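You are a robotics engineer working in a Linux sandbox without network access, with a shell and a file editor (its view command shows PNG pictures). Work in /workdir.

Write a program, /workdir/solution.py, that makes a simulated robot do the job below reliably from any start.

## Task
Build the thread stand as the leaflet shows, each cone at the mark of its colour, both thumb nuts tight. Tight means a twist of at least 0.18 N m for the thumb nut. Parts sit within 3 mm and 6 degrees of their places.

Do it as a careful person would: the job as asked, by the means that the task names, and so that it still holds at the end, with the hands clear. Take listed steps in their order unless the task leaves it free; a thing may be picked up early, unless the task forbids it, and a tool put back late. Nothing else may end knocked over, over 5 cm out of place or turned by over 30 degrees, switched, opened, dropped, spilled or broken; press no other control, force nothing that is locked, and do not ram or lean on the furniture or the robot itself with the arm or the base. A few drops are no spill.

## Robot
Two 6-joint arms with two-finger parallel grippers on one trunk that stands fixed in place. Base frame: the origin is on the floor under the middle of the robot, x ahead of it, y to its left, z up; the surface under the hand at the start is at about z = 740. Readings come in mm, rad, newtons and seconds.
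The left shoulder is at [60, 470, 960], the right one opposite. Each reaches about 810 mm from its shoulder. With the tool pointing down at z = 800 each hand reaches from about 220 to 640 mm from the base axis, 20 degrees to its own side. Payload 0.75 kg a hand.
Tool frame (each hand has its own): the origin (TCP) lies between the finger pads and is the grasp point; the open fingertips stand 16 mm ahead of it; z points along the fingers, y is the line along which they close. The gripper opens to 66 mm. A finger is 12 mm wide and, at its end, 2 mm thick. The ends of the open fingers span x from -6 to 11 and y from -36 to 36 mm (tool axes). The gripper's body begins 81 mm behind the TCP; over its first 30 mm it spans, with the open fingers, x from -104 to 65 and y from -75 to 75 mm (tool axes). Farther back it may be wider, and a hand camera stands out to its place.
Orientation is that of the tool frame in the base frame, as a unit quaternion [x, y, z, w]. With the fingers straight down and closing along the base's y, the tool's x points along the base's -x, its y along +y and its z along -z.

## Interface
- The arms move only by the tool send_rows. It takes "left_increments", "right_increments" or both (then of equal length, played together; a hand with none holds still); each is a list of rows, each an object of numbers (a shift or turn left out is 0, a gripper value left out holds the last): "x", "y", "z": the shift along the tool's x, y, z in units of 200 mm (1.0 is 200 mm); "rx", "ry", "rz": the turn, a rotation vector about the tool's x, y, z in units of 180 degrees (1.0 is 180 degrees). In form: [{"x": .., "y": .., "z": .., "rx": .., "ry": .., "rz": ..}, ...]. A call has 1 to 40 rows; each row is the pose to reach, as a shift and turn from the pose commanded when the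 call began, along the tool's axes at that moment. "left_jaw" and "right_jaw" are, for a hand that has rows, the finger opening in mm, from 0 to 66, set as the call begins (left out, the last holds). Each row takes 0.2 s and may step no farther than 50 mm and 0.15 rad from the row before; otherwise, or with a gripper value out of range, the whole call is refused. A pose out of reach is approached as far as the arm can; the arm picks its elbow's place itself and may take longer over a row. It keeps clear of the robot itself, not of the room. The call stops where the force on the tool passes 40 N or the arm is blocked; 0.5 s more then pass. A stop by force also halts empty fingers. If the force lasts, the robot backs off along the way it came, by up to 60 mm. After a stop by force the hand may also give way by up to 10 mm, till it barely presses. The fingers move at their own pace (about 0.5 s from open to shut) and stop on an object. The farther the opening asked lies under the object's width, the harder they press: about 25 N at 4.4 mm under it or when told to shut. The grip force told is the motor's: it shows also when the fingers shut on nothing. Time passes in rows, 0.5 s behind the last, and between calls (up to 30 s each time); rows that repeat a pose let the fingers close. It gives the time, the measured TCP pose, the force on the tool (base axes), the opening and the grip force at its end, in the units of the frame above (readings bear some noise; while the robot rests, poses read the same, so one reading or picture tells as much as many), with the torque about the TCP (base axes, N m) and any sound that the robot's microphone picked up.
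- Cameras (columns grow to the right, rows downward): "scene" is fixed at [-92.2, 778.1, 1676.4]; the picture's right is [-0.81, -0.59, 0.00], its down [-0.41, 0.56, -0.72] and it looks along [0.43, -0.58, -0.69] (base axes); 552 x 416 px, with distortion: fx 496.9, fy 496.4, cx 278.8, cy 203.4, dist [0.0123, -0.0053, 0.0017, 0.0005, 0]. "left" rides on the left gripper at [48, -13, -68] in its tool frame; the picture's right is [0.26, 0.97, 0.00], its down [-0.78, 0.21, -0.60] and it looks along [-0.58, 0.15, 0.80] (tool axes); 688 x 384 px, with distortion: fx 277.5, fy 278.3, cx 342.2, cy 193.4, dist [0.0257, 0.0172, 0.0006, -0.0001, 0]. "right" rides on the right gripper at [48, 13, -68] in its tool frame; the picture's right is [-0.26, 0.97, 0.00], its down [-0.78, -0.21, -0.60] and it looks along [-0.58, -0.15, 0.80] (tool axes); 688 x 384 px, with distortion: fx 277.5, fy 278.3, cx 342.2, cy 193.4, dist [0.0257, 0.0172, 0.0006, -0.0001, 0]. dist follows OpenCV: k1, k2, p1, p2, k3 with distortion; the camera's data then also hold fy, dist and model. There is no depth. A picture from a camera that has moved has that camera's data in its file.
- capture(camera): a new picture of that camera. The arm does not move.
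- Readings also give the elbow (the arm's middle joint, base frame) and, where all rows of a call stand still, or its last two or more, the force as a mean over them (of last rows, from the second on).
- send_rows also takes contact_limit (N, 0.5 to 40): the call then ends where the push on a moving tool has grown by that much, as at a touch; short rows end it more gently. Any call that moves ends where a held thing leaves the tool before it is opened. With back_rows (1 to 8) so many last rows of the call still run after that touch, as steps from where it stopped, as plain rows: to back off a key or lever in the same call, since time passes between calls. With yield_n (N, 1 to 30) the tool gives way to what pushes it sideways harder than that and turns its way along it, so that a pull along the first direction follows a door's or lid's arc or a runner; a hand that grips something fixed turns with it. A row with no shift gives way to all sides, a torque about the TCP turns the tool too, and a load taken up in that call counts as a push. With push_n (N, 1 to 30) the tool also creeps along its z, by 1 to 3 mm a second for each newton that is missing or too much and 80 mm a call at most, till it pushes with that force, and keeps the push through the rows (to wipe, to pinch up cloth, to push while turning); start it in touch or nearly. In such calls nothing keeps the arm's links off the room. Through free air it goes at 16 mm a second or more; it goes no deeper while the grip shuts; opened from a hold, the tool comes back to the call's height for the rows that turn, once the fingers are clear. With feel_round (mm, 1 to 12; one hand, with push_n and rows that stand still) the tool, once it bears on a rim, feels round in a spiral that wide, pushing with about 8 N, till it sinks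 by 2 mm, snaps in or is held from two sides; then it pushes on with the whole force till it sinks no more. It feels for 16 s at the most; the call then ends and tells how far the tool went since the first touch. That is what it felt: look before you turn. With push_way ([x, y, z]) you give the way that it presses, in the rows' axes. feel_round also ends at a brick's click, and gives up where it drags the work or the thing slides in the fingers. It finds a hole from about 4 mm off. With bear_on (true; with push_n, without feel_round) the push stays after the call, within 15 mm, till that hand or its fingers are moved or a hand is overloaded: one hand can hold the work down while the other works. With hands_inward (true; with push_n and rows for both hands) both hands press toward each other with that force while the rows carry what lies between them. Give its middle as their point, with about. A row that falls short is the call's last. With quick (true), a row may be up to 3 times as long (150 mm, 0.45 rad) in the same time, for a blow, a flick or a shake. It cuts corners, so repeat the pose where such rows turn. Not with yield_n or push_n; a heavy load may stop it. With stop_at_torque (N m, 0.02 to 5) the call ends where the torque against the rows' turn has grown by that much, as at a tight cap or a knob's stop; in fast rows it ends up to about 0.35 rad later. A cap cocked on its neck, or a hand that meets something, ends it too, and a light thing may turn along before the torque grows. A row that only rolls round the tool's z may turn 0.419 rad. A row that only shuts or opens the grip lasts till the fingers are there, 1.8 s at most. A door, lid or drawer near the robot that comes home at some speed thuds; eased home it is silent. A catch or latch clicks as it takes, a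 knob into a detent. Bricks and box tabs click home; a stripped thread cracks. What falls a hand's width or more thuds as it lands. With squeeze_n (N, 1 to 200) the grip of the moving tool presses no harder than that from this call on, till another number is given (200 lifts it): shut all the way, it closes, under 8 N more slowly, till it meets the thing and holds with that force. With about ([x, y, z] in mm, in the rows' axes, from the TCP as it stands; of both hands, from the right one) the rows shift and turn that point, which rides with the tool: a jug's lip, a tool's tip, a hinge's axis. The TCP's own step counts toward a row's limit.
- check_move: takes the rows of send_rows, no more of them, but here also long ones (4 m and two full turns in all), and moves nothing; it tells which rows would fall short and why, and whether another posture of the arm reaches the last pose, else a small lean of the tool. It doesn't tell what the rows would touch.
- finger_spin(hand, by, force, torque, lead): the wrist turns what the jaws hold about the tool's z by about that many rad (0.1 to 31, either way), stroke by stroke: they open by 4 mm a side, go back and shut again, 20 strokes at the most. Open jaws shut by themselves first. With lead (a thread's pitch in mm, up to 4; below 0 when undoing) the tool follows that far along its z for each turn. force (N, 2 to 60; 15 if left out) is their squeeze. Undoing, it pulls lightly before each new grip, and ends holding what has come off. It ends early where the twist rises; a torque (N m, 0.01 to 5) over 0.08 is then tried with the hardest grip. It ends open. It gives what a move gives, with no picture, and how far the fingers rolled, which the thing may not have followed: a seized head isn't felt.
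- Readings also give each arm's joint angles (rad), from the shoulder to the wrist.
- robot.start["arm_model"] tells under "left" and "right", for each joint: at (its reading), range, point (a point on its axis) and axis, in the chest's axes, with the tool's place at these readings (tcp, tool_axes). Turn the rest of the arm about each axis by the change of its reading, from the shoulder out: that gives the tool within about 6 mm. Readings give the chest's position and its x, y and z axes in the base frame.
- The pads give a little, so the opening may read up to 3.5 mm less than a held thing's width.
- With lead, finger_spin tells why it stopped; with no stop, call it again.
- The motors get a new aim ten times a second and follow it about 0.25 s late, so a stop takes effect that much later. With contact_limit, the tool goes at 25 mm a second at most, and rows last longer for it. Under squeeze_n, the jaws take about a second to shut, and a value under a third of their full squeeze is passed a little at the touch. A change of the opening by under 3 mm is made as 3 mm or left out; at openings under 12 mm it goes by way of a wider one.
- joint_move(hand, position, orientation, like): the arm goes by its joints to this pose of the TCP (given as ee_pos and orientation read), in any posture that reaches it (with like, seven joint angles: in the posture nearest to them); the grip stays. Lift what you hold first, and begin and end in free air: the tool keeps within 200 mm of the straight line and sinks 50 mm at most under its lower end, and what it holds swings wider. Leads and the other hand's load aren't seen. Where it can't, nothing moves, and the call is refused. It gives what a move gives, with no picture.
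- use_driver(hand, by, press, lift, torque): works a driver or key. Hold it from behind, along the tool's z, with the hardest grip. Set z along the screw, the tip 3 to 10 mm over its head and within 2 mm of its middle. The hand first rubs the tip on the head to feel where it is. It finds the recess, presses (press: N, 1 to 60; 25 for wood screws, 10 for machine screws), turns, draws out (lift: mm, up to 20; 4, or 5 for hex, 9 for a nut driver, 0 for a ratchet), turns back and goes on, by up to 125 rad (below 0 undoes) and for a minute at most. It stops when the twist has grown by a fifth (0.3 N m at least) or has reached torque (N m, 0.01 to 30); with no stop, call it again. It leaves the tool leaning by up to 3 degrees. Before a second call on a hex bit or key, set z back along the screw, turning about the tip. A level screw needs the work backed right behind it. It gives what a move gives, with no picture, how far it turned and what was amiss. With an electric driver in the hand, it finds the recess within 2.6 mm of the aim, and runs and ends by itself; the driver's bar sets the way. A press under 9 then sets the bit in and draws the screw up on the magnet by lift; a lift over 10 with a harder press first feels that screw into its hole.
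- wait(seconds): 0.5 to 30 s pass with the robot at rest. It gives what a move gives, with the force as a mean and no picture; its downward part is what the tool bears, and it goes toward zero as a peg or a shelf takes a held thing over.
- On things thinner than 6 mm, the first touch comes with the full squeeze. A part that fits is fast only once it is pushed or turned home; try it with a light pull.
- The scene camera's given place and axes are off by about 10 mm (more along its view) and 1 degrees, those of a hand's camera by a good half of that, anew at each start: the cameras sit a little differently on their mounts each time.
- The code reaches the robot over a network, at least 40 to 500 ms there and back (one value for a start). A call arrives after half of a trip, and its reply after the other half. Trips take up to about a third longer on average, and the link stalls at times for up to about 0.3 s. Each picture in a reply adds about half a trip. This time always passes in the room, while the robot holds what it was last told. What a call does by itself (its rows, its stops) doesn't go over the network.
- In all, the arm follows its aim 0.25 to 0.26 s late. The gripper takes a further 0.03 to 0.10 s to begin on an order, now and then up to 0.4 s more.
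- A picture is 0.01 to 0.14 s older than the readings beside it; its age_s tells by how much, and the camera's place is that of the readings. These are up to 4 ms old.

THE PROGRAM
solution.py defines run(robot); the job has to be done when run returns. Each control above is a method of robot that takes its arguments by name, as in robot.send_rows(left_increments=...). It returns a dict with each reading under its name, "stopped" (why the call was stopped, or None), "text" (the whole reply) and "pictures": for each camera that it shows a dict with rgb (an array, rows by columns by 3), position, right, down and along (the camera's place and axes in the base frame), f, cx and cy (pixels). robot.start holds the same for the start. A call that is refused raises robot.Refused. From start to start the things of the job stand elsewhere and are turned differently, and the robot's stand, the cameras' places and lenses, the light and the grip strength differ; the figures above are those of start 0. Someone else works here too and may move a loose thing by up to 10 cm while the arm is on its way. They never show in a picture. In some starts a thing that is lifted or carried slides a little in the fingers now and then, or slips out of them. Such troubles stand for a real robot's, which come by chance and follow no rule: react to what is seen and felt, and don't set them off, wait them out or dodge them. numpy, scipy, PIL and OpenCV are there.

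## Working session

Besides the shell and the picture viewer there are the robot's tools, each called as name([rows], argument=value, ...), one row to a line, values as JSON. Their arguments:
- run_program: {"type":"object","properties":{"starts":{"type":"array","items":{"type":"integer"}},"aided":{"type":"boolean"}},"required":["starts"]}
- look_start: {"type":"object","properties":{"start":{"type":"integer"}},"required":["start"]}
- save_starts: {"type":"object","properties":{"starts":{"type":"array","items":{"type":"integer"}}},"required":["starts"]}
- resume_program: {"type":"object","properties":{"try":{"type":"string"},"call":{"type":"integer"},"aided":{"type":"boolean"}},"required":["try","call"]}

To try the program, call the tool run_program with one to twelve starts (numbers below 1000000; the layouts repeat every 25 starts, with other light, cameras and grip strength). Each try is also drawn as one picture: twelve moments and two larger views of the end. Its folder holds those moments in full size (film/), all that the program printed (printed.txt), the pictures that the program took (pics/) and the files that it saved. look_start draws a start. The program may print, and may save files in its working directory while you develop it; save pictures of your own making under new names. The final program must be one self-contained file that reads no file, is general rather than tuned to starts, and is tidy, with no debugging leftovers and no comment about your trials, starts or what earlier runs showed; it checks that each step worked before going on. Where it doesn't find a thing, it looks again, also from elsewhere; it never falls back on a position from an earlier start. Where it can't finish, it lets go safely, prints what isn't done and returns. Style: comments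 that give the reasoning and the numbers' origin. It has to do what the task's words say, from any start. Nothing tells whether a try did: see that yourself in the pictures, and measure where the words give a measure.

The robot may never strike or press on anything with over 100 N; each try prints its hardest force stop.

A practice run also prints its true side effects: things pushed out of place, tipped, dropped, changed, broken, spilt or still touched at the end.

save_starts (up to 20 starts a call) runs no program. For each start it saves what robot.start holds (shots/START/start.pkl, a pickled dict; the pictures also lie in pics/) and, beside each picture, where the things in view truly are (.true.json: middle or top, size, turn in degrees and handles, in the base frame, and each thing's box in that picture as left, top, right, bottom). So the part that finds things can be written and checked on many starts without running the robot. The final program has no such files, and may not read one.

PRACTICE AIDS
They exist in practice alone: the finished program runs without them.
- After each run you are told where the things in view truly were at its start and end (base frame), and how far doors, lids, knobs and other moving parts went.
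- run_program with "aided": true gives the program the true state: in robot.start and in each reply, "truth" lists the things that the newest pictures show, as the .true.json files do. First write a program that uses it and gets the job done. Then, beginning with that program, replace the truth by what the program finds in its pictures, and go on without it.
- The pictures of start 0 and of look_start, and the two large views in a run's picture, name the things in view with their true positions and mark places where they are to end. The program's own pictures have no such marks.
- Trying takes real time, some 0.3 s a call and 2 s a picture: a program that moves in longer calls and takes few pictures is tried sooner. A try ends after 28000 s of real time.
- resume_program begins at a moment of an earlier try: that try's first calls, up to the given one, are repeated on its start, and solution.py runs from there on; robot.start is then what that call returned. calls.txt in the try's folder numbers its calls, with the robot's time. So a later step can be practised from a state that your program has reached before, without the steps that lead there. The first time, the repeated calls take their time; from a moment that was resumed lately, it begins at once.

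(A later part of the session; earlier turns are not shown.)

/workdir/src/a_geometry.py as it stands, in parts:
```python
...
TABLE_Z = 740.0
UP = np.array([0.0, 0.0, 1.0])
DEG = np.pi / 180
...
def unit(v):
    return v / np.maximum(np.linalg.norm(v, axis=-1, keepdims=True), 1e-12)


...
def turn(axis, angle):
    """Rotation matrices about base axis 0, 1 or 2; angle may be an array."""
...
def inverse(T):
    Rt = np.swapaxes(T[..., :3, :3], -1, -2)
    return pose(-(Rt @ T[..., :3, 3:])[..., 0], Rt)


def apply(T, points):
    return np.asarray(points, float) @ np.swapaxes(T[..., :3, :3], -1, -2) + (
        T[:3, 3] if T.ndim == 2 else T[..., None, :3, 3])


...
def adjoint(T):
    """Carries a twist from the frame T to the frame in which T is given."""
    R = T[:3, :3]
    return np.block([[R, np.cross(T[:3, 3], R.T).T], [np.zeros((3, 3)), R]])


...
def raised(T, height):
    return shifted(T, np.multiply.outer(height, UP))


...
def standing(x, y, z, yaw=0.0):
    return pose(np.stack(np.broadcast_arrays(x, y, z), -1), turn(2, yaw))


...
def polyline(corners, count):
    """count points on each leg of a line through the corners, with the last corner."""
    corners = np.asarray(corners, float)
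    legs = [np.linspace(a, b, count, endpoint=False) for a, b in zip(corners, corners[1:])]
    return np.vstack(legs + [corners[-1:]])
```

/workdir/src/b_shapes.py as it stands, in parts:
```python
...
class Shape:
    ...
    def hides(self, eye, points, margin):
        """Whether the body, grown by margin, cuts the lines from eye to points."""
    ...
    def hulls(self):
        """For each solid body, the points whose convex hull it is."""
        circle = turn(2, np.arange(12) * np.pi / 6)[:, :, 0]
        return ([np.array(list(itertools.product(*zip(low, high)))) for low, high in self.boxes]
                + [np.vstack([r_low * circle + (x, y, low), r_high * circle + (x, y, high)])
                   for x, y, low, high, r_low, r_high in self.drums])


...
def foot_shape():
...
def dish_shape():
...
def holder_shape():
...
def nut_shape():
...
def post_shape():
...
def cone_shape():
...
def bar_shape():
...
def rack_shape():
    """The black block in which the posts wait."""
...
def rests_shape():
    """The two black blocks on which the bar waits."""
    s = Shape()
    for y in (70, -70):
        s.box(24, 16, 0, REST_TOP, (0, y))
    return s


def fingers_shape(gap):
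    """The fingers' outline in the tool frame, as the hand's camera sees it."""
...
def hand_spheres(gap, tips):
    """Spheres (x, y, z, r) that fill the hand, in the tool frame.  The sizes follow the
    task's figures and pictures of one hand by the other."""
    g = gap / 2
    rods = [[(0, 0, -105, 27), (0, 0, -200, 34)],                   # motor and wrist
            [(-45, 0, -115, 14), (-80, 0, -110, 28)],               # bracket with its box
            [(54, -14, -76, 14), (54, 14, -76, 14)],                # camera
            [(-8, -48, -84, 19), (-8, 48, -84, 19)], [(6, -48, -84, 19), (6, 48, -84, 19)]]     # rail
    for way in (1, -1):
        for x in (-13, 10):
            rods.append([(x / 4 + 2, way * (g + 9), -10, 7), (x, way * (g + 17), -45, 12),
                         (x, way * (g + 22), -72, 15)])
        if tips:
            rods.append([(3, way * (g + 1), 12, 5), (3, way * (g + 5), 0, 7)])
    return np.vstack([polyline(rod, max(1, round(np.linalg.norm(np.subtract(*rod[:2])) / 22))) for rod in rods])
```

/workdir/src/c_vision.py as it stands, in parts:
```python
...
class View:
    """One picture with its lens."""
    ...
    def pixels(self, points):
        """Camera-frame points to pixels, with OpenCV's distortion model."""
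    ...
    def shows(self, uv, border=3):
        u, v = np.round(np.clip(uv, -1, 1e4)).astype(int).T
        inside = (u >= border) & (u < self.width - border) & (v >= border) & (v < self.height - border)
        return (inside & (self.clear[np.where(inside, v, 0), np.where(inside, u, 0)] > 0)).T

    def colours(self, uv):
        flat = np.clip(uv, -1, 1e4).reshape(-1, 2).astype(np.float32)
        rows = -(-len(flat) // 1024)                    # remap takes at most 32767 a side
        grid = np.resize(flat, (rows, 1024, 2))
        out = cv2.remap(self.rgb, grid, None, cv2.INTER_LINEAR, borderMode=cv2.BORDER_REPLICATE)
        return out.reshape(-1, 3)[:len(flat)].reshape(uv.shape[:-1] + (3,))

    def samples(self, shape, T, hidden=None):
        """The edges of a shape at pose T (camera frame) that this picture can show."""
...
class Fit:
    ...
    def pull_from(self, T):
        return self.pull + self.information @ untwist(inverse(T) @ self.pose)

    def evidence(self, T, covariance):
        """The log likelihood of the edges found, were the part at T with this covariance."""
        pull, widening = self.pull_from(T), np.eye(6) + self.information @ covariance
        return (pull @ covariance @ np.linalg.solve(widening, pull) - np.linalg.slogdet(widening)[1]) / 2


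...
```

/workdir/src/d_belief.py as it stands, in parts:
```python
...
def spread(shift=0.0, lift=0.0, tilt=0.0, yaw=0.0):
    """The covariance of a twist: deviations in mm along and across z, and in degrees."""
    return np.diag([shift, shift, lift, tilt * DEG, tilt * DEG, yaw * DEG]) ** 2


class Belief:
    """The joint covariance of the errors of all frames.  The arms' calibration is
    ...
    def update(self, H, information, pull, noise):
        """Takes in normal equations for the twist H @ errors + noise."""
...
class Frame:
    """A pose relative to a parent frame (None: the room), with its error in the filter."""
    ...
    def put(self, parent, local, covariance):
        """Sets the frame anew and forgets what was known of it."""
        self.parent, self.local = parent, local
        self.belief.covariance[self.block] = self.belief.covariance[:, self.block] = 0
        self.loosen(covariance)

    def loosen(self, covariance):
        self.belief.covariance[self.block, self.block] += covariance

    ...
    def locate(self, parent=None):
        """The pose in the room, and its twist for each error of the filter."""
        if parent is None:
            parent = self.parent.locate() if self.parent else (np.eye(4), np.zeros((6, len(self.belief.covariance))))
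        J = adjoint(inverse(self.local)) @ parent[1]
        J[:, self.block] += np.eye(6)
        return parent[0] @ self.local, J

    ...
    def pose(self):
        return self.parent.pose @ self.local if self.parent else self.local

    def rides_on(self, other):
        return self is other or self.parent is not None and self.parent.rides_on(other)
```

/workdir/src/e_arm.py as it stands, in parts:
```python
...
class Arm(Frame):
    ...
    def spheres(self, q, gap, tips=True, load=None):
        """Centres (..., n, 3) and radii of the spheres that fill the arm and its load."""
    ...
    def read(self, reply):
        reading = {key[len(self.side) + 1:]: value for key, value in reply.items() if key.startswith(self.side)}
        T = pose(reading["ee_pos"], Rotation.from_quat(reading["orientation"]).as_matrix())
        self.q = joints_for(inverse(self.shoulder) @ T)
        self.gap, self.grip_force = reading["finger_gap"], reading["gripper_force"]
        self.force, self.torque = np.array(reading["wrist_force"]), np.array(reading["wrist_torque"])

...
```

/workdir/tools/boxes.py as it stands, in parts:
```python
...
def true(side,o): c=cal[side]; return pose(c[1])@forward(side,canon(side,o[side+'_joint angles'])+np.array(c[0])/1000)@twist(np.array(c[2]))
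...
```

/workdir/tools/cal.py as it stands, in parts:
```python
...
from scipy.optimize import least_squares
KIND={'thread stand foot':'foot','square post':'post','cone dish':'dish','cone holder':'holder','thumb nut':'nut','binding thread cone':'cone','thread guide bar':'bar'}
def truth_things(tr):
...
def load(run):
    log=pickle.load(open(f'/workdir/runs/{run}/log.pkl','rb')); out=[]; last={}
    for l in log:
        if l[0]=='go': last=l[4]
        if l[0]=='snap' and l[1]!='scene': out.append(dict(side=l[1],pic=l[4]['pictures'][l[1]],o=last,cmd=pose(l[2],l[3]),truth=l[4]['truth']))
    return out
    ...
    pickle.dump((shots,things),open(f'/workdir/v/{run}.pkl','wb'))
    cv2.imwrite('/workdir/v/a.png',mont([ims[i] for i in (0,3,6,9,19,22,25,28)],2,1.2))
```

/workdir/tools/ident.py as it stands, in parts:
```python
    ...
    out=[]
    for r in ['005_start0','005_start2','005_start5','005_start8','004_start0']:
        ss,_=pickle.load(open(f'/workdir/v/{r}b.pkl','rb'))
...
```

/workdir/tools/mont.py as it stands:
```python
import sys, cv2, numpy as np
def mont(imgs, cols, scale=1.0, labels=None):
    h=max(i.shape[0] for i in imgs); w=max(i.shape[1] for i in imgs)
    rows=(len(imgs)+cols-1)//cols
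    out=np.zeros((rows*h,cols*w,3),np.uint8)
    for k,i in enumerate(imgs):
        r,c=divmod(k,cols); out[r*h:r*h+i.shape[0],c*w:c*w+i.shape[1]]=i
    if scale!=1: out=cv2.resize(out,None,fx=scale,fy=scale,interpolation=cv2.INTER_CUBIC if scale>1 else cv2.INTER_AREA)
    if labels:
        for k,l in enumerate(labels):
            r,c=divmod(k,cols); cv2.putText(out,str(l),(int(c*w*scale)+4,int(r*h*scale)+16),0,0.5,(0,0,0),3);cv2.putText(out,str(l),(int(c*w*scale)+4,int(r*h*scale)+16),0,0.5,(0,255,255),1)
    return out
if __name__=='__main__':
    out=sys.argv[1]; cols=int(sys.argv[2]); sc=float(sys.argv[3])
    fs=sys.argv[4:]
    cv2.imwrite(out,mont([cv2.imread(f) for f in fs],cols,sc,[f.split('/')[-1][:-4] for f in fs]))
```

```bash
cd /workdir && cat > src/f_world.py <<'E'
# ----------------------------------------------------------------------------
# The parts, and keeping track of them with the hands' cameras.
# ----------------------------------------------------------------------------

class Kind:
    """What the parts of one kind share.  turns: how many turns about z leave it the
    same.  patch: the colour, height and half sizes (or radius) by which it is found."""

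    def __init__(self, name, count, shape, turns, patch=None):
        self.name, self.count, self.shape, self.patch = name, count, shape, patch
        self.turns = standing(0, 0, 0, np.arange(turns) * 2 * np.pi / turns)
        self.round = turns == ROUND
        self.hulls = shape.hulls()
        points = np.vstack(self.hulls + [edge[0] for edge in shape.parts])
        self.outline = points[np.unique(np.round(points / 16), axis=0, return_index=True)[1]]
        self.radius, self.height = np.hypot(points[:, 0], points[:, 1]).max(), points[:, 2].max()

    def level(self, shift):
        """The covariance of such a part that stands level and may be this far off."""
        return spread(shift, 0.05, 0.03, 0 if self.round else shift / max(self.radius, 30) / DEG)


ROUND = 24      # a round part is tried in steps of 15 degrees
FOOT = Kind("foot", 1, foot_shape(), 1, ("white", PLATE_TOP, 58, 205))
CONE = Kind("cone", 3, cone_shape(), ROUND, ("green", 8, 42))
RACK = Kind("post rack", 1, rack_shape(), 2, ("dark", 12, 52, 22))
POST = Kind("post", 2, post_shape(), 4)
BAR = Kind("bar", 1, bar_shape(), 2, ("white", REST_TOP + BAR_TOP, 12, 202))
RESTS = Kind("bar rest", 1, rests_shape(), 2)
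DISH = Kind("dish", 3, dish_shape(), ROUND, ("white", 7, 53))
HOLDER = Kind("holder", 3, holder_shape(), ROUND, ("dark", 15, 14))
NUT = Kind("thumb nut", 2, nut_shape(), ROUND, ("dark", 12, 13.5))

# Parts are searched for on the whole bench between its front edge and the wall.
CELL = 3.0
BENCH_X, BENCH_Y = np.meshgrid(np.arange(215, 830, CELL), np.arange(-430, 650, CELL), indexing="ij")
SEEN, UNSEEN = 0.42, 0.27       # a part in view has 0.55 to 0.8 of its edges found, clutter about 0.2
FINGER_NOISE = np.diag([1.2, 0.6, 1.8, 0.016, 0.016, 0.016]) ** 2      # their rounded edges are vague
POST_PLAY = spread(0.5, 0.2, 0.7, 1.5)                                  # in a slot or socket


class Part(Frame):
    def __init__(self, belief, kind):
        super().__init__(belief, None, np.eye(4), spread())
        self.kind, self.lost = kind, True
        self.slack = spread()       # how it may move unnoticed where it now is
        self.colours = {}           # the best view so far of each coloured spot: its size and colour

    def stand(self, T, covariance):
        self.put(None, T, covariance)
        self.slack, self.lost = self.kind.level(3.0), False


class Shot:
    """A picture of one hand's camera, with the state of the arms at that time."""

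    def __init__(self, arm, other):
        self.arm, self.q, self.gap = arm, arm.q, arm.gap
        self.view = View(arm.robot.capture(camera=arm.side)["pictures"][arm.side])
        self.other_arm = other.spheres(other.q, other.gap)
        self.fits = {}

    def mask_fingers(self):
        covered, g = np.zeros_like(self.view.clear), self.gap / 2
        corners = np.array([(-1.8, g, 16), (8.1, g, 16), (8.1, g + 1.9, 16), (15.6, g + 19, -23),
                            (16.6, g + 60, -24), (-32, g + 90, -60), (-32, g + 8, -66), (-1.8, g, 16)])
        for way in (1, -1):
            uv = self.view.pixels(apply(inverse(self.arm.camera.local), polyline(corners * (1, way, 1), 12)))
            cv2.fillPoly(covered, [np.clip(uv, -3000, 3000).round().astype(np.int32)], 1)
        self.view.clear = 1 - cv2.dilate(covered, np.ones((9, 9), np.uint8))

    @property
    def camera(self):
        return self.arm.tool(self.q) @ self.arm.camera.local

    def expect(self, frame):
        """A frame's pose as the camera has it, its twist for each error of the filter,
        and the covariances of that twist: by the readings' noise alone, and in all."""
        tool = self.arm.locate(self.q)
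        (camera, own), (T, J) = self.arm.camera.locate(tool), tool if frame is self.arm else frame.locate()
        T = inverse(camera) @ T
        H = J - adjoint(inverse(T)) @ own
        carry = adjoint(inverse(self.arm.camera.local @ T))
        noise = FINGER_NOISE if frame is self.arm else carry @ READING_NOISE @ carry.T * (not frame.rides_on(self.arm))
        return T, H, noise, H @ frame.belief.covariance @ H.T + noise

    def absorb(self, frame, fit):
        T, H, noise, _ = self.expect(frame)
        frame.belief.update(H, fit.information, fit.pull_from(T), noise)
        self.fits[frame] = fit

    def hidden(self, points, parts):
        """Whether these parts or the other arm hide points given in the camera's frame."""
        camera = self.camera
        centres, radii = apply(inverse(camera), self.other_arm[0]), self.other_arm[1]
        ahead = unit(points) @ centres.T
        along = np.clip(ahead, 0, np.linalg.norm(points, axis=1)[:, None])
        hidden = ((centres * centres).sum(1) - along * (2 * ahead - along) < radii ** 2).any(1)
        for part in parts:
            back = inverse(part.pose) @ camera
            hidden |= part.kind.shape.hides(back[:3, 3], apply(back, points), 0.8)
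        return hidden

    def measure(self, kind, T, covariance, parts):
        """Fits a kind of part near T (camera frame), where these parts don't hide it."""
        fit = self.view.fit(kind.shape, T, covariance, lambda points: self.hidden(points, parts))
        return fit if fit and fit.amount >= 5 else None

    def likeness(self, colour, parts):
        """For each pixel: how much it has this colour, judged against the wooden top
        (so whatever the light), and whether it is clear of the fingers and these parts."""
        rgb = self.view.rgb
        red, green, blue = rgb[::4, ::4].reshape(-1, 3).T + 1
        wooden = (abs(blue / red - 0.53) < 0.19) & (abs(green / red - 0.77) < 0.15) & (red > 60)
        wood = np.median(np.c_[red, green, blue][wooden], 0) if wooden.sum() > 50 else (180, 145, 100)
        red, green, blue = np.moveaxis(rgb / wood, -1, 0)
        score = {"white": np.minimum((blue - 1.2) / 0.3, (red - 0.8) / 0.2), "green": (green - 1.5 * red) / 0.2,
                 "dark": (0.58 - np.maximum(red, green)) / 0.2}[colour]
        clear, back = self.view.clear.copy(), inverse(self.camera)
        for points in (apply(back @ part.pose, hull) for part in parts for hull in part.kind.hulls):
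            if points[:, 2].min() > 10:
                uv = np.clip(self.view.pixels(points), -3000, 3000).round().astype(np.int32)
                cv2.fillConvexPoly(clear, cv2.convexHull(uv), 0)
        return np.clip(score, 0, 1).astype(np.float32) * clear, clear.astype(np.float32)


def patches(shots, kind, parts, count):
    """The likeliest poses of a kind on the bench, by its colour patch in these shots.
    Each shot is laid on the plane of the patch, where all views of it coincide."""
    colour, level, *size = kind.patch
    plane = np.dstack([BENCH_X, BENCH_Y, np.full_like(BENCH_X, TABLE_Z + level)])
    total, views = np.zeros((2, *BENCH_X.shape), np.float32)
    for shot in shots:
        points = apply(inverse(shot.camera), plane)
        uv = np.where(points[..., 2:] > 30, shot.view.pixels(points), -9).clip(-9, 1e4).astype(np.float32)
        score, clear = (cv2.remap(image, uv, None, cv2.INTER_LINEAR) for image in shot.likeness(colour, parts))
        total, views = total + score, views + clear
    maps = total / np.maximum(views, 1), np.minimum(views, 1)
    half = int((np.linalg.norm(size) + 20) / CELL)
    offsets = np.dstack(np.mgrid[-half:half + 1, -half:half + 1]) * CELL
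    yaws = DEG * (np.zeros(1) if kind.round else np.arange(-90, 90, 8) if kind is RACK else np.arange(-42, 43, 1.5))
    ratings = np.zeros((len(yaws), *BENCH_X.shape), np.float32)
    for rating, yaw in zip(ratings, yaws):
        x, y = np.moveaxis(np.abs(offsets @ turn(2, yaw)[:2, :2]), -1, 0)
        beyond = np.hypot(x, y) - size[0] if kind.round else np.maximum(x - size[0], y - size[1])
        for sign, mask in ((1, beyond < 0), (-1, (beyond > 6) & (beyond < 18))):      # the patch, a band round it
            kernel = (mask / mask.sum()).astype(np.float32)
            amount, shown = (cv2.filter2D(m, -1, kernel, borderType=cv2.BORDER_CONSTANT) for m in maps)
            rating += sign * amount / np.maximum(shown, 0.4)
    rating, best, poses = ratings.max(0), ratings.argmax(0), []
    while len(poses) < count and rating.max() > 0.3:
        cell = np.unravel_index(rating.argmax(), rating.shape)
        poses.append(standing(BENCH_X[cell], BENCH_Y[cell], TABLE_Z + REST_TOP * (kind is BAR), yaws[best[cell]]))
        rating[np.hypot(BENCH_X - BENCH_X[cell], BENCH_Y - BENCH_Y[cell]) < 1.8 * min(size)] = 0
    return poses


class World:
    """Both arms and all parts.  A part is lost until a picture has shown it."""

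    def __init__(self, robot):
        self.belief = Belief()
        self.left, self.right = self.arms = [Arm(robot, side, self.belief) for side in ("left", "right")]
        self.parts = [Part(self.belief, kind) for kind in (FOOT, CONE, RACK, POST, BAR, RESTS, DISH, HOLDER, NUT)
                      for _ in range(kind.count)]
        self.foot, self.rack, self.bar, self.rests = (self.of(kind)[0] for kind in (FOOT, RACK, BAR, RESTS))
        self.probe = Frame(self.belief, None, np.eye(4), spread())      # stands in for a part being tried

    def other(self, arm):
        return self.right if arm is self.left else self.left

    def of(self, kind):
        return [part for part in self.parts if part.kind is kind]

    def lost(self):
        return [part for part in self.parts if part.lost]

    def known(self, but=()):
        return [part for part in self.parts if not any(part.rides_on(other) for other in [*self.lost(), *but])]

    def shoot(self, arm, fingers=False):
        shot = Shot(arm, self.other(arm))
        if fingers:         # they tell how the camera sits on the hand
            T, _, _, covariance = shot.expect(arm)
            fit = shot.view.fit(fingers_shape(shot.gap), T, covariance)
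            if fit and fit.support > 0.55:
                shot.absorb(arm, fit)
        shot.mask_fingers()
        return shot

    def match(self, shot, part):
        """Whether the shot shows the part about where it is believed; None if it can't tell."""
        T, _, _, tight = shot.expect(part)
        others = [other for other in self.known() if other is not part]
        fit = shot.measure(part.kind, T, tight + part.slack / 25, others)
        if fit is None:
            return None
        if fit.support < 0.6:
            wide = shot.measure(part.kind, T, tight + part.slack, others)
            if wide and wide.support > fit.support + 0.08:
                fit = wide
        if fit.support < SEEN:
            return False if fit.support < UNSEEN and fit.amount > 9 else None
        if fit.evidence(T, tight + part.slack) > fit.evidence(T, tight) + 2:       # it has moved
            part.loosen(part.slack)
        shot.absorb(part, fit)
        self.note_colours(shot, part, others)
        return True

    def note_colours(self, shot, part, others):
        """Keeps the largest view of a cone's thread and of each mark on the foot's front."""
        T = shot.expect(part)[0]
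        eye = inverse(T)[:3, 3]
        if part.kind is FOOT:
            spots = [polyline([(-58, y - 14, 9.3), (-58, y + 14, 9.3)], 8) for y in SPINDLES]
        elif part.kind is CONE:
            spots = [23.4 * unit(eye * (1, 1, 0)) + polyline([55 * UP, 115 * UP], 8)]
        else:
            return
        for number, spot in enumerate(spots):
            uv = shot.view.pixels(apply(T, spot))
            size = np.linalg.norm(shot.view.pixels(apply(T, spot[4] + UP)) - uv[4])     # px for a mm of height
            clear = (shot.view.shows(uv) & (apply(T, spot)[:, 2] > 30) & ~shot.hidden(apply(T, spot), others)
                     & ~part.kind.shape.hides(eye, spot, -0.4))
            if clear.sum() > 5 and size > part.colours.get(number, (0,))[0]:
                part.colours[number] = size, np.median(shot.view.colours(uv[clear]), 0) * shot.view.gain

    def confirm(self, shots, kind, T, covariance):
        """How well the shots bear out a part near T, with the best shot and its fit."""
        self.probe.put(None, T, covariance)
        others, fits = [part for part in self.known() if kind is not FOOT or part is not self.foot], []
        for shot in shots:
            seen, _, _, wide = shot.expect(self.probe)
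            fits.append((shot, shot.measure(kind, seen, wide, others)))
        fits = [(shot, fit) for shot, fit in fits if fit]
        if not fits:
            return 0, None, None
        support = np.average([fit.support for _, fit in fits], weights=[fit.amount for _, fit in fits])
        return support, *max(fits, key=lambda pair: (pair[1].support - UNSEEN) * pair[1].amount)

    def anchor(self, shot):
        """An arm's first pictures may be centimetres off.  The foot, found in one by its
        colour, ties that arm to the other."""
        for T in patches([shot], FOOT, [], 1):
            support, _, fit = self.confirm([shot], FOOT, T, FOOT.level(5))
            if support > SEEN and fit.amount > 25:
                if self.foot.lost:
                    self.foot.stand(T, FOOT.level(40))
                shot.absorb(self.foot, fit)
                return True
        return False

    def find(self, shots):
        """Searches the shots for all lost parts, the large ones first: they hide the rest."""
        for kinds in ([FOOT], [CONE], [RACK], [POST], [BAR], [DISH], [HOLDER, NUT]):
            lost = [part for part in self.lost() if part.kind in kinds]
            if not lost or kinds == [POST] and self.rack.lost:
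                continue
            if kinds == [POST]:
                poses, covariance = [self.rack.pose @ pose((x, 0, RACK_FLOOR)) for x in RACK_SLOTS], 3 * POST_PLAY
            else:
                poses, covariance = patches(shots, kinds[0], self.known(), len(lost) + 3), kinds[0].level(5)
            trials = [max(((*self.confirm(shots, kind, T, covariance), kind, T) for kind in kinds),
                          key=lambda trial: trial[0]) for T in poses]
            for support, best, fit, kind, T in sorted(trials, key=lambda trial: -trial[0]):
                part = next((part for part in lost if part.lost and part.kind is kind), None)
                rivals = [other for other in self.known() if other.kind in kinds]
                if part and support > SEEN and all(np.linalg.norm((other.pose - T)[:3, 3]) > 1.5 * kind.radius
                                                   for other in rivals):
                    self.restore(part, T)
                    best.absorb(part, fit)
                    for shot in shots:
                        if shot is not best:
                            self.match(shot, part)

    def restore(self, part, T):
        part.stand(T, part.kind.level(20))
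        if part.kind is CONE:
            part.colours = {}
        if part.kind is POST:
            part.put(self.rack, inverse(self.rack.pose) @ T, POST_PLAY)
            part.slack = POST_PLAY
        if part.kind is BAR:
            self.rests.stand(raised(T, -REST_TOP), spread())

    def refilter(self, shots):
        """The first updates were made about poses that were far off.  This forgets what
        they taught, starts from where they led, and takes in all the shots anew."""
        for shot in shots:
            for part in self.known([self.rests]):
                self.match(shot, part)
        for frame in self.belief.frames:
            frame.put(frame.parent, frame.local, frame.prior)
        for shot in shots:
            for frame, fit in list(shot.fits.items()):
                shot.absorb(frame, fit)

    def look(self, arm):
        """Takes a picture and refines all that it shows.  A loose part that has gone from
        its place is lost, unless the same picture shows where it now is."""
        shot = self.shoot(arm)
        parts = sorted(self.known([self.rests]), key=lambda part: not part.rides_on(arm))
        shot.missed = [part for part in parts if self.match(shot, part) is False]
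        for part in shot.missed:
            part.lost = part.parent is None
        self.find([shot])
        return shot
E
python - <<'E'
s=open('/workdir/src/d_belief.py').read()
s=s.replace("        self.parent, self.local = parent, local\n","        self.parent, self.local, self.prior = parent, local, covariance\n")
open('/workdir/src/d_belief.py','w').write(s)
E
cat > tools/offsurvey.py <<'E'
import glob,pickle,sys,time,json
for f in sorted(glob.glob('/workdir/src/[a-f]_*.py')): exec(open(f).read())
exec(open('/workdir/tools/devlib.py').read())
class Fake:
    def __init__(s,start): s.start=start
    def capture(s,camera): return {'pictures':{camera:s.pic}}
run=sys.argv[1]; log=pickle.load(open(f'/workdir/runs/{run}/log.pkl','rb'))
r=Fake(log[0][1]); w=World(r); shots=[]; t=time.time(); n={'left':0,'right':0}
for l in log[1:]:
    if l[0]=='go':
        for a in w.arms: a.read(l[4])
    elif l[0]=='snap' and l[1]!='scene' and n[l[1]]<6:
        r.pic=l[4]['pictures'][l[1]]; shots.append(w.shoot(getattr(w,l[1]),True)); n[l[1]]+=1
for a in w.arms: print(a.side,any(w.anchor(s) for s in shots if s.arm is a))
for s in shots: w.match(s,w.foot)
print(time.time()-t); w.find(shots); print(time.time()-t); report(w,truth_of(int(run.split('start')[1]))); w.refilter(shots); print(time.time()-t)
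report(w,truth_of(int(run.split('start')[1])))
for p in w.parts:
    if p.colours: print(p.kind.name,p.colours)
cv2.imwrite('/workdir/v/a.png',mont([overlay(s) for s in shots],3,1))
E
cat > tools/devlib.py <<'E'
import sys,json,pickle,time
sys.path.insert(0,'/workdir/tools')
from mont import mont
np.set_printoptions(precision=2, suppress=True, linewidth=170)
NAMES={'thread stand foot':FOOT,'square post':POST,'cone dish':DISH,'cone holder':HOLDER,'thumb nut':NUT,'binding thread cone':CONE,'thread guide bar':BAR}
def truth_of(st):
    tr={}
    for c in ['scene','left','right']:
        for x in json.load(open(f'/workdir/shots/{st}/pics/000_{c}.true.json'))['things']: tr[tuple(x['centre'])]=x
    return list(tr.values())
def true_pose(t): return standing(*t['centre'][:2],t['foot_top_z'][0],0. if NAMES[t['name']].round else (t['yaw']+90)*DEG)
def report(w,truth,out=print):
    s=''
    for p in w.parts:
        c=[true_pose(t) for t in truth if NAMES.get(t['name']) is p.kind]
        if p.lost: s+=f' {p.kind.name}:LOST'
        elif c:
            d=min((p.pose[:3,3]-T[:3,3] for T in c),key=np.linalg.norm); s+=f' {p.kind.name[:4]}:{d[0]:.1f},{d[1]:.1f}'
    out(s)
def overlay(shot):
    im=np.clip(shot.view.rgb,0,255).astype(np.uint8)[:,:,::-1].copy()
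    for part,f in list(shot.fits.items())+list(getattr(shot,'rejected',{}).items()):
        ok=shot.fits.get(part) is f
        for p,w in zip(f.samples.uv,f.found): cv2.circle(im,tuple((p*16).astype(int)),11,((255,0,0) if ok else (0,160,0)) if w>.4 else (0,0,255),-1,cv2.LINE_AA,4)
        c=np.clip(np.median(f.samples.uv,0),(0,10),(640,380)).astype(int)
        for col,th in(((0,0,0),3),((0,255,255) if ok else (80,80,255),1)): cv2.putText(im,'%d/%d'%(100*f.support,f.amount),tuple(c+8),0,0.38,col,th,cv2.LINE_AA)
    return im
E
python tools/offsurvey.py 005_start0
```

```text
left True
right True
2.311152696609497
10.050015926361084
 foot:6.4,-3.5 cone:7.7,-4.1 cone:7.9,-4.7 cone:8.0,-2.9 post:9.2,-4.0 post:8.8,-4.7 bar:6.3,-3.3 dish:4.6,-3.3 dish:4.3,-3.9 dish:4.0,-5.8 hold:5.6,-4.7 hold:7.2,-4.7 hold:8.2,-5.5 thum:5.2,-4.6 thum:5.5,-4.9
12.807441234588623
 foot:6.0,-3.4 cone:7.1,-3.9 cone:7.3,-4.4 cone:7.2,-2.9 post:8.5,-3.5 post:7.6,-4.5 bar:5.8,-3.3 dish:4.4,-3.2 dish:4.1,-3.8 dish:3.7,-5.4 hold:5.3,-4.5 hold:6.8,-4.5 hold:7.7,-4.9 thum:4.9,-4.4 thum:5.2,-4.7
foot {0: (np.float64(0.7495248429856597), array([78.96, 24.5 , 20.82], dtype=float32)), 1: (np.float64(0.7173290162353604), array([98.55, 76.11, 15.63], dtype=float32)), 2: (np.float64(0.7045621712622796), array([21.27, 18.3 , 15.16], dtype=float32))}
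cone {0: (np.float64(1.2292510946868622), array([29.36, 28.85, 31.44], dtype=float32))}
cone {0: (np.float64(0.7268082213088165), array([86.27, 69.76, 67.99], dtype=float32))}
cone {0: (np.float64(0.7844525257504191), array([143.88, 118.62,  28.69], dtype=float32))}
```

View /workdir/v/a.png

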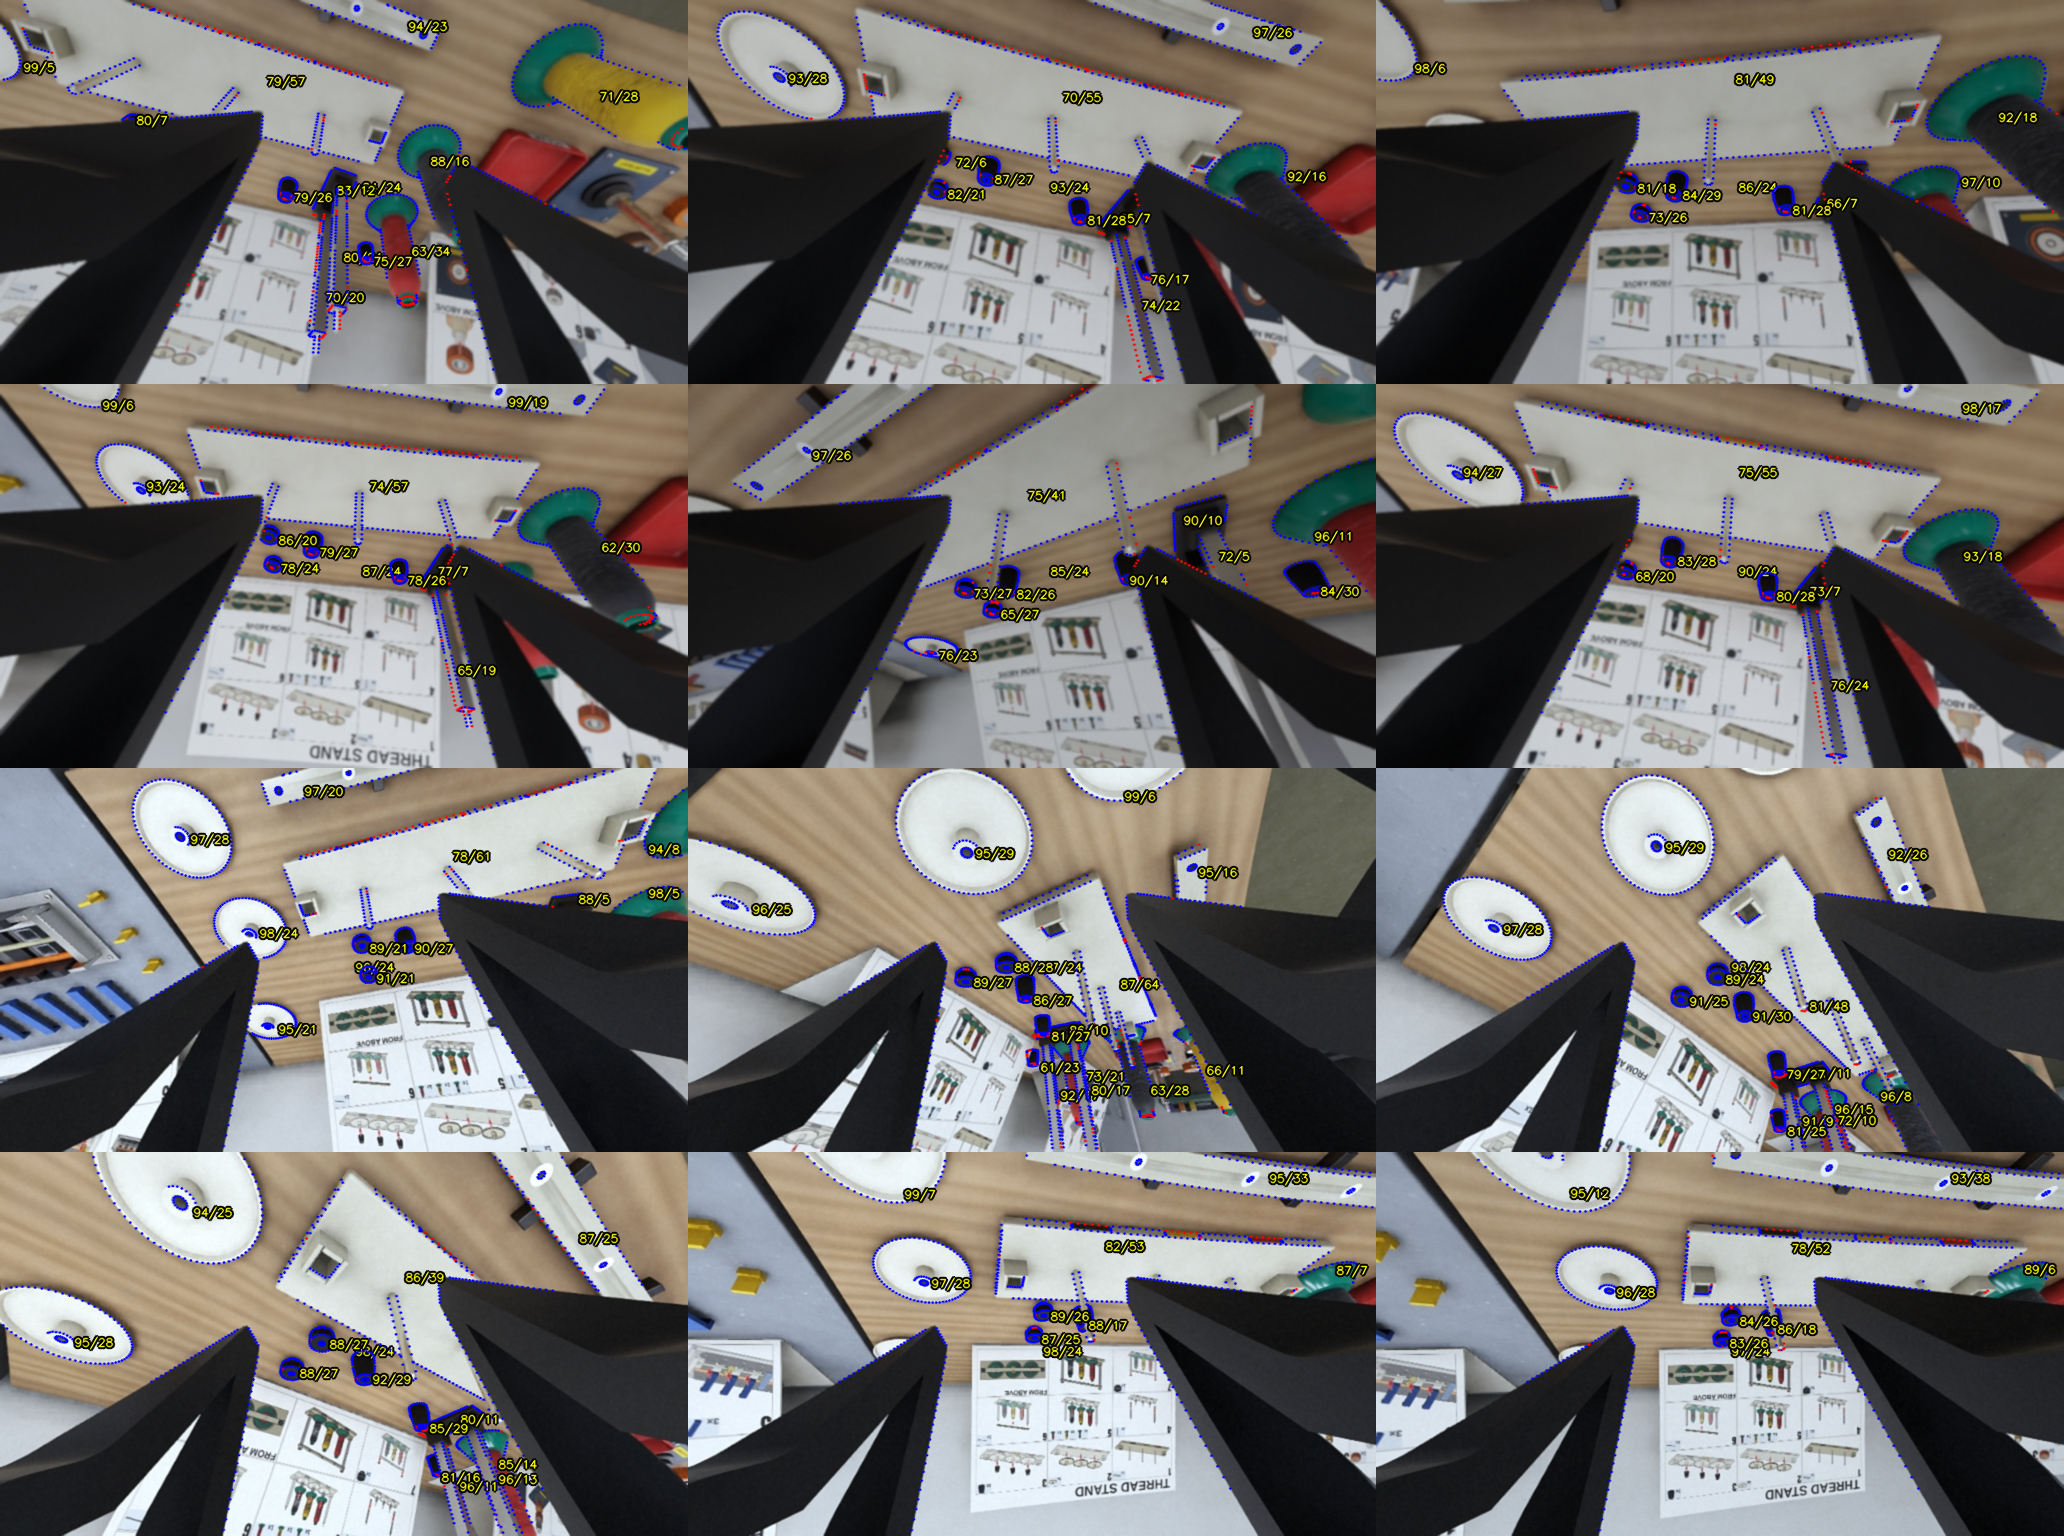

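```bash
cd /workdir && python - <<'E'
s=open('src/f_world.py').read()
s=s.replace("        self.colours = {}           # the best view so far of each coloured spot: its size and colour\n","        self.colours = []           # views of its coloured spots: number, size in the picture, colour\n")
s=s.replace("""            if clear.sum() > 5 and size > part.colours.get(number, (0,))[0]:
                part.colours[number] = size, np.median(shot.view.colours(uv[clear]), 0) * shot.view.gain
""","""            if clear.sum() > 5:
                part.colours.append((number, size, np.median(shot.view.colours(uv[clear]), 0) * shot.view.gain))
""")
s=s.replace("Keeps the largest view of a cone's thread and of each mark on the foot's front.","Notes the colour of a cone's thread, or of each mark on the foot's front.")
s=s.replace("part.colours = {}","part.colours = []")
s=s.replace("""        self.slack, self.lost = self.kind.level(3.0), False
""","""        self.slack, self.lost = self.kind.level(3.0), False

    def colour(self, spot=0):
        \"\"\"The median of the five largest views of a spot; None if it has not been seen.\"\"\"
        views = sorted((view for view in self.colours if view[0] == spot), key=lambda view: view[1])[-5:]
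        return np.median([view[2] for view in views], 0) if views else None
""")
open('src/f_world.py','w').write(s)
s=open('tools/offsurvey.py').read()
s=s.replace("print(p.kind.name,p.colours)","print(p.kind.name,[p.colour(k) for k in range(3)])")
s=s.replace("run=sys.argv[1];","""_c=World.confirm
def conf(s,shots,kind,T,cov):
    r=_c(s,shots,kind,T,cov); print(f'{kind.name[:4]}({T[0,3]:.0f},{T[1,3]:.0f}):{r[0]:.2f}',end=' '); return r
World.confirm=conf
run=sys.argv[1];""")
open('tools/offsurvey.py','w').write(s)
E
for r in 0 2 5 8; do python tools/offsurvey.py 005_start$r; done
```

```text
foot(419,86):0.78 left True
foot(431,74):0.80 right True
2.303922414779663
cone(458,350):0.82 cone(317,440):0.71 cone(593,344):0.74 post(689,614):0.00 post(581,233):0.77 post(470,647):0.26 post(599,197):0.42 post(616,236):0.79 post(557,243):0.71 bar(317,86):0.95 bar(317,110):0.68 bar(317,62):0.80 bar(317,134):0.43 dish(473,-214):0.96 dish(329,-232):0.98 dish(683,-274):0.93 dish(311,-379):0.08 dish(560,-379):0.12 dish(677,-112):0.28 hold(533,-55):0.41 thum(533,-55):0.85 hold(599,-55):0.47 thum(599,-55):0.82 hold(338,620):0.59 thum(338,620):0.60 hold(542,14):0.87 thum(542,14):0.52 hold(587,164):0.82 thum(587,164):0.50 hold(470,431):0.22 thum(470,431):0.25 hold(698,338):0.78 thum(698,338):0.44 hold(461,638):0.29 thum(461,638):0.27 10.243486166000366
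 foot:6.4,-3.5 cone:7.7,-4.1 cone:7.9,-4.7 cone:8.0,-2.9 post:9.2,-4.0 post:8.8,-4.7 bar:6.3,-3.3 dish:4.6,-3.3 dish:4.3,-3.9 dish:4.0,-5.8 hold:5.6,-4.7 hold:7.2,-4.7 hold:8.2,-5.5 thum:5.2,-4.6 thum:5.5,-4.9
13.150697231292725
 foot:6.0,-3.4 cone:7.1,-3.9 cone:7.3,-4.4 cone:7.2,-2.9 post:8.5,-3.5 post:7.6,-4.5 bar:5.8,-3.3 dish:4.4,-3.2 dish:4.1,-3.8 dish:3.7,-5.4 hold:5.3,-4.5 hold:6.8,-4.5 hold:7.7,-4.9 thum:4.9,-4.4 thum:5.2,-4.7
foot [array([79.55, 26.99, 22.16], dtype=float32), array([101.85,  78.96,  19.99], dtype=float32), array([23.19, 20.23, 16.92], dtype=float32)]
cone [array([29.36, 28.85, 31.41], dtype=float32), None, None]
cone [array([109.81,  79.99,  78.21], dtype=float32), None, None]
cone [array([143.88, 118.62,  28.69], dtype=float32), None, None]
foot(449,104):0.73 left True
foot(425,107):0.75 right True
2.048618793487549
cone(476,410):0.80 cone(308,401):0.69 cone(641,398):0.49 cone(638,575):0.67 post(575,296):0.85 post(215,386):0.60 post(500,482):0.39 post(614,305):0.30 post(612,300):0.82 post(552,301):0.84 bar(305,116):0.89 bar(302,92):0.87 bar(305,140):0.56 bar(308,182):0.45 dish(296,-196):0.96 dish(485,-196):0.90 dish(698,-205):0.77 dish(827,626):0.24 dish(671,-58):0.27 dish(305,-328):0.14 hold(557,-61):0.40 thum(557,-61):0.76 hold(563,74):0.40 thum(563,74):0.79 hold(548,179):0.81 thum(548,179):0.50 hold(536,-1):0.83 thum(536,-1):0.48 hold(608,143):0.80 thum(608,143):0.50 hold(221,395):0.21 thum(221,395):0.22 hold(473,476):0.45 thum(473,476):0.33 hold(446,473):0.23 thum(446,473):0.30 10.13051986694336
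 foot:-1.4,-4.3 cone:-0.8,-4.7 cone:-1.8,-3.6 cone:-22.4,185.2 post:-0.1,-3.6 post:-0.2,-3.3 bar:-1.3,-3.7 dish:-1.8,-4.3 dish:-1.5,-3.6 dish:-1.3,-4.9 hold:-1.6,-4.6 hold:-1.6,-3.9 hold:-1.2,-4.0 thum:-1.5,-4.5 thum:-2.0,-4.8
12.674914836883545
 foot:-1.2,-4.3 cone:0.2,-5.2 cone:-1.5,-3.8 cone:-22.9,184.4 post:-0.4,-3.9 post:-0.7,-3.5 bar:-1.0,-3.7 dish:-1.5,-4.4 dish:-1.2,-3.7 dish:-0.8,-5.2 hold:-1.3,-4.7 hold:-1.5,-4.0 hold:-1.1,-4.1 thum:-1.3,-4.6 thum:-1.7,-4.9
foot [array([90.9 , 34.42, 23.77], dtype=float32), array([116.08,  88.49,  24.52], dtype=float32), array([35.96, 31.01, 21.26], dtype=float32)]
cone [array([39.66, 39.55, 36.01], dtype=float32), None, None]
cone [array([139.34, 115.08,  23.12], dtype=float32), None, None]
foot(449,110):0.73 left True
foot(776,410):0.35 foot(431,95):0.85 right True
3.293692111968994
cone(443,410):0.75 cone(308,374):0.72 cone(677,410):0.52 post(827,629):0.46 post(581,302):0.72 post(581,125):0.37 post(557,269):0.36 post(614,304):0.81 post(554,303):0.78 bar(326,113):0.90 bar(326,137):0.81 bar(326,161):0.40 bar(326,200):0.51 dish(620,-202):0.94 dish(473,-169):0.96 dish(326,-196):0.92 dish(680,-64):0.33 dish(761,-415):0.26 dish(272,-430):0.04 hold(554,35):0.41 thum(554,35):0.85 hold(608,32):0.49 thum(608,32):0.81 hold(575,248):0.77 thum(575,248):0.48 hold(551,110):0.84 thum(551,110):0.49 hold(827,-424):0.34 thum(827,-424):0.48 hold(611,131):0.80 thum(611,131):0.50 hold(233,-235):0.28 thum(233,-235):0.35 hold(485,470):0.41 thum(485,470):0.42 12.157950401306152
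 foot:1.7,-3.5 cone:1.5,-2.3 cone:1.6,-3.0 cone:2.8,-2.0 post:3.0,-1.8 post:3.4,-2.0 bar:2.3,-3.4 dish:2.8,-2.5 dish:2.1,-2.3 dish:2.8,-3.3 hold:2.2,-2.7 hold:2.4,-3.0 hold:2.1,-2.4 thum:2.5,-2.7 thum:2.1,-3.0
15.211840391159058
 foot:1.7,-3.8 cone:1.7,-2.7 cone:1.8,-3.2 cone:2.6,-2.6 post:2.7,-2.3 post:2.9,-2.8 bar:2.3,-3.7 dish:2.5,-2.8 dish:1.8,-2.8 dish:2.5,-3.5 hold:2.2,-3.0 hold:2.4,-3.4 hold:2.2,-2.8 thum:2.4,-3.0 thum:2.0,-3.4
foot [array([110.52,  60.  ,  43.4 ], dtype=float32), array([133.38,  91.52,  18.52], dtype=float32), array([73.02, 56.34, 39.04], dtype=float32)]
cone [array([31.57, 27.73, 22.88], dtype=float32), None, None]
cone [array([159.96, 117.76,  24.22], dtype=float32), None, None]
cone [array([139.65,  38.07,  31.75], dtype=float32), None, None]
foot(428,62):0.73 left True
foot(443,50):0.79 right True
2.350917339324951
cone(482,365):0.83 cone(311,347):0.62 cone(611,353):0.56 post(827,560):0.52 post(572,251):0.73 post(446,647):0.19 post(518,251):0.54 post(609,253):0.77 post(549,258):0.78 bar(320,62):0.97 bar(317,38):0.82 bar(323,86):0.69 bar(599,623):0.38 dish(380,-238):0.96 dish(539,-217):0.96 dish(707,-250):0.95 dish(734,476):0.38 dish(635,599):0.24 dish(809,-124):0.28 hold(323,623):0.74 thum(323,623):0.61 hold(563,-70):0.43 thum(563,-70):0.87 hold(545,-118):0.47 thum(545,-118):0.86 hold(554,-7):0.87 thum(554,-7):0.51 hold(554,170):0.82 thum(554,170):0.48 hold(560,68):0.85 thum(560,68):0.50 hold(440,632):0.40 thum(440,632):0.42 hold(239,-307):0.32 thum(239,-307):0.29 10.663052797317505
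 foot:3.1,2.2 cone:0.3,2.4 cone:4.2,5.4 cone:0.8,4.1 post:2.1,3.0 post:2.3,3.9 bar:3.1,0.7 dish:5.5,1.8 dish:5.9,3.2 dish:6.4,4.0 hold:2.7,2.9 hold:2.8,3.1 hold:1.6,2.8 thum:3.9,2.7 thum:4.8,2.6
14.100245952606201
 foot:4.2,2.0 cone:2.5,1.9 cone:3.6,3.7 cone:2.9,3.0 post:3.5,2.2 post:3.7,2.9 bar:4.2,1.0 dish:5.2,2.1 dish:5.8,2.7 dish:6.2,2.8 hold:3.5,2.2 hold:3.9,2.5 hold:3.0,2.2 thum:4.5,2.0 thum:5.1,2.0
foot [array([92.71, 42.69, 30.84], dtype=float32), array([124.54,  94.73,  25.87], dtype=float32), array([37.11, 29.23, 21.31], dtype=float32)]
cone [array([31.92, 29.61, 29.24], dtype=float32), None, None]
cone [array([138.44, 106.18,  24.11], dtype=float32), None, None]
cone [array([118.23,  33.26,  30.06], dtype=float32), None, None]
```

```bash
cd /workdir && cat >> tools/devlib.py <<'E'
def zoom(shot,part,size=440,fit=None,plain=False):
    f=fit or shot.fits[part]; uv=f.samples.uv; c=(uv.min(0)+uv.max(0))/2; h=max(np.ptp(uv,axis=0).max()/2+12,20); k=size/2/h
    M=np.array([[k,0,size/2-k*c[0]],[0,k,size/2-k*c[1]]]); im=cv2.warpAffine(np.clip(shot.view.rgb*shot.view.gain,0,255).astype(np.uint8)[:,:,::-1],M,(size,size),flags=cv2.INTER_CUBIC)
    if not plain:
        for p,w in zip(uv@M[:,:2].T+M[:,2],f.found): cv2.circle(im,tuple((p*16).astype(int)),20,(255,0,0) if w>.4 else (255,0,255),-1,cv2.LINE_AA,4)
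    return im
E
cat > /tmp/t.py <<'E'
import sys
ims=[]
for run in ('005_start0','005_start8','005_start5'):
    sys.argv=['',run]; exec(open('/workdir/tools/offsurvey.py').read().replace('n[l[1]]<6','n[l[1]]<(13 if l[1]=="left" else 3)').replace('print(','(lambda *a,**k:0)('))
    for p in w.of(CONE):
        ss=[s for s in shots if p in s.fits and s.fits[p].amount>24]; ss.sort(key=lambda s:-np.ptp(s.fits[p].samples.uv,axis=0).max())
        ims+=[zoom(s,p) for s in ss[:2]]
cv2.imwrite('/workdir/v/a.png',mont(ims[:16],4,1))
E
python /tmp/t.py
```

```text
 foot:6.8,-4.0 cone:8.3,-4.6 cone:8.6,-3.7 cone:8.5,-5.2 post:7.2,-5.3 post:7.3,-5.3 bar:6.6,-3.8 dish:4.3,-4.3 dish:4.6,-3.5 dish:3.7,-6.3 hold:5.9,-5.2 hold:7.5,-5.3 hold:8.8,-6.1 thum:5.3,-5.0 thum:5.6,-5.4
 foot:7.0,-4.1 cone:9.2,-4.7 cone:9.7,-3.6 cone:9.4,-5.6 post:8.3,-5.6 post:8.8,-5.5 bar:6.9,-3.6 dish:4.0,-4.5 dish:4.2,-3.3 dish:3.2,-6.8 hold:6.1,-5.5 hold:8.1,-5.7 hold:9.8,-6.6 thum:5.3,-5.4 thum:5.7,-5.9
 foot:3.5,4.0 cone:-0.6,4.6 cone:-1.2,1.7 cone:-0.0,6.8 post:2.3,5.5 post:2.8,6.8 bar:3.6,2.1 dish:7.4,3.3 dish:7.4,5.7 dish:7.5,7.2 hold:3.4,5.3 hold:3.3,5.6 hold:1.5,5.3 thum:6.0,4.8 thum:5.0,5.0
 foot:4.2,5.3 cone:-2.4,6.2 cone:-1.6,4.1 cone:-1.6,9.7 post:0.9,7.5 post:2.2,9.6 bar:4.3,2.3 dish:10.5,4.2 dish:10.4,7.7 dish:11.3,10.2 hold:4.8,7.4 hold:4.1,7.8 hold:1.5,7.5 thum:8.4,6.8 thum:7.0,7.2
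 foot:1.5,-1.9 cone:0.2,-0.6 cone:0.2,-2.0 cone:1.8,0.6 post:2.6,-0.5 post:2.5,1.0 bar:2.0,-2.5 dish:3.5,-0.6 dish:3.6,-1.8 dish:2.8,0.1 hold:1.9,-0.6 hold:1.2,-0.2 hold:2.0,-0.8 thum:2.4,-0.5 thum:2.2,-0.7
 foot:1.6,-1.9 cone:0.3,-0.6 cone:0.3,-2.0 cone:1.6,0.5 post:2.1,-0.8 post:2.0,1.1 bar:2.2,-2.4 dish:3.7,-0.6 dish:3.8,-1.8 dish:3.1,0.1 hold:2.1,-0.6 hold:1.3,-0.1 hold:2.2,-0.7 thum:2.6,-0.5 thum:2.4,-0.7
```

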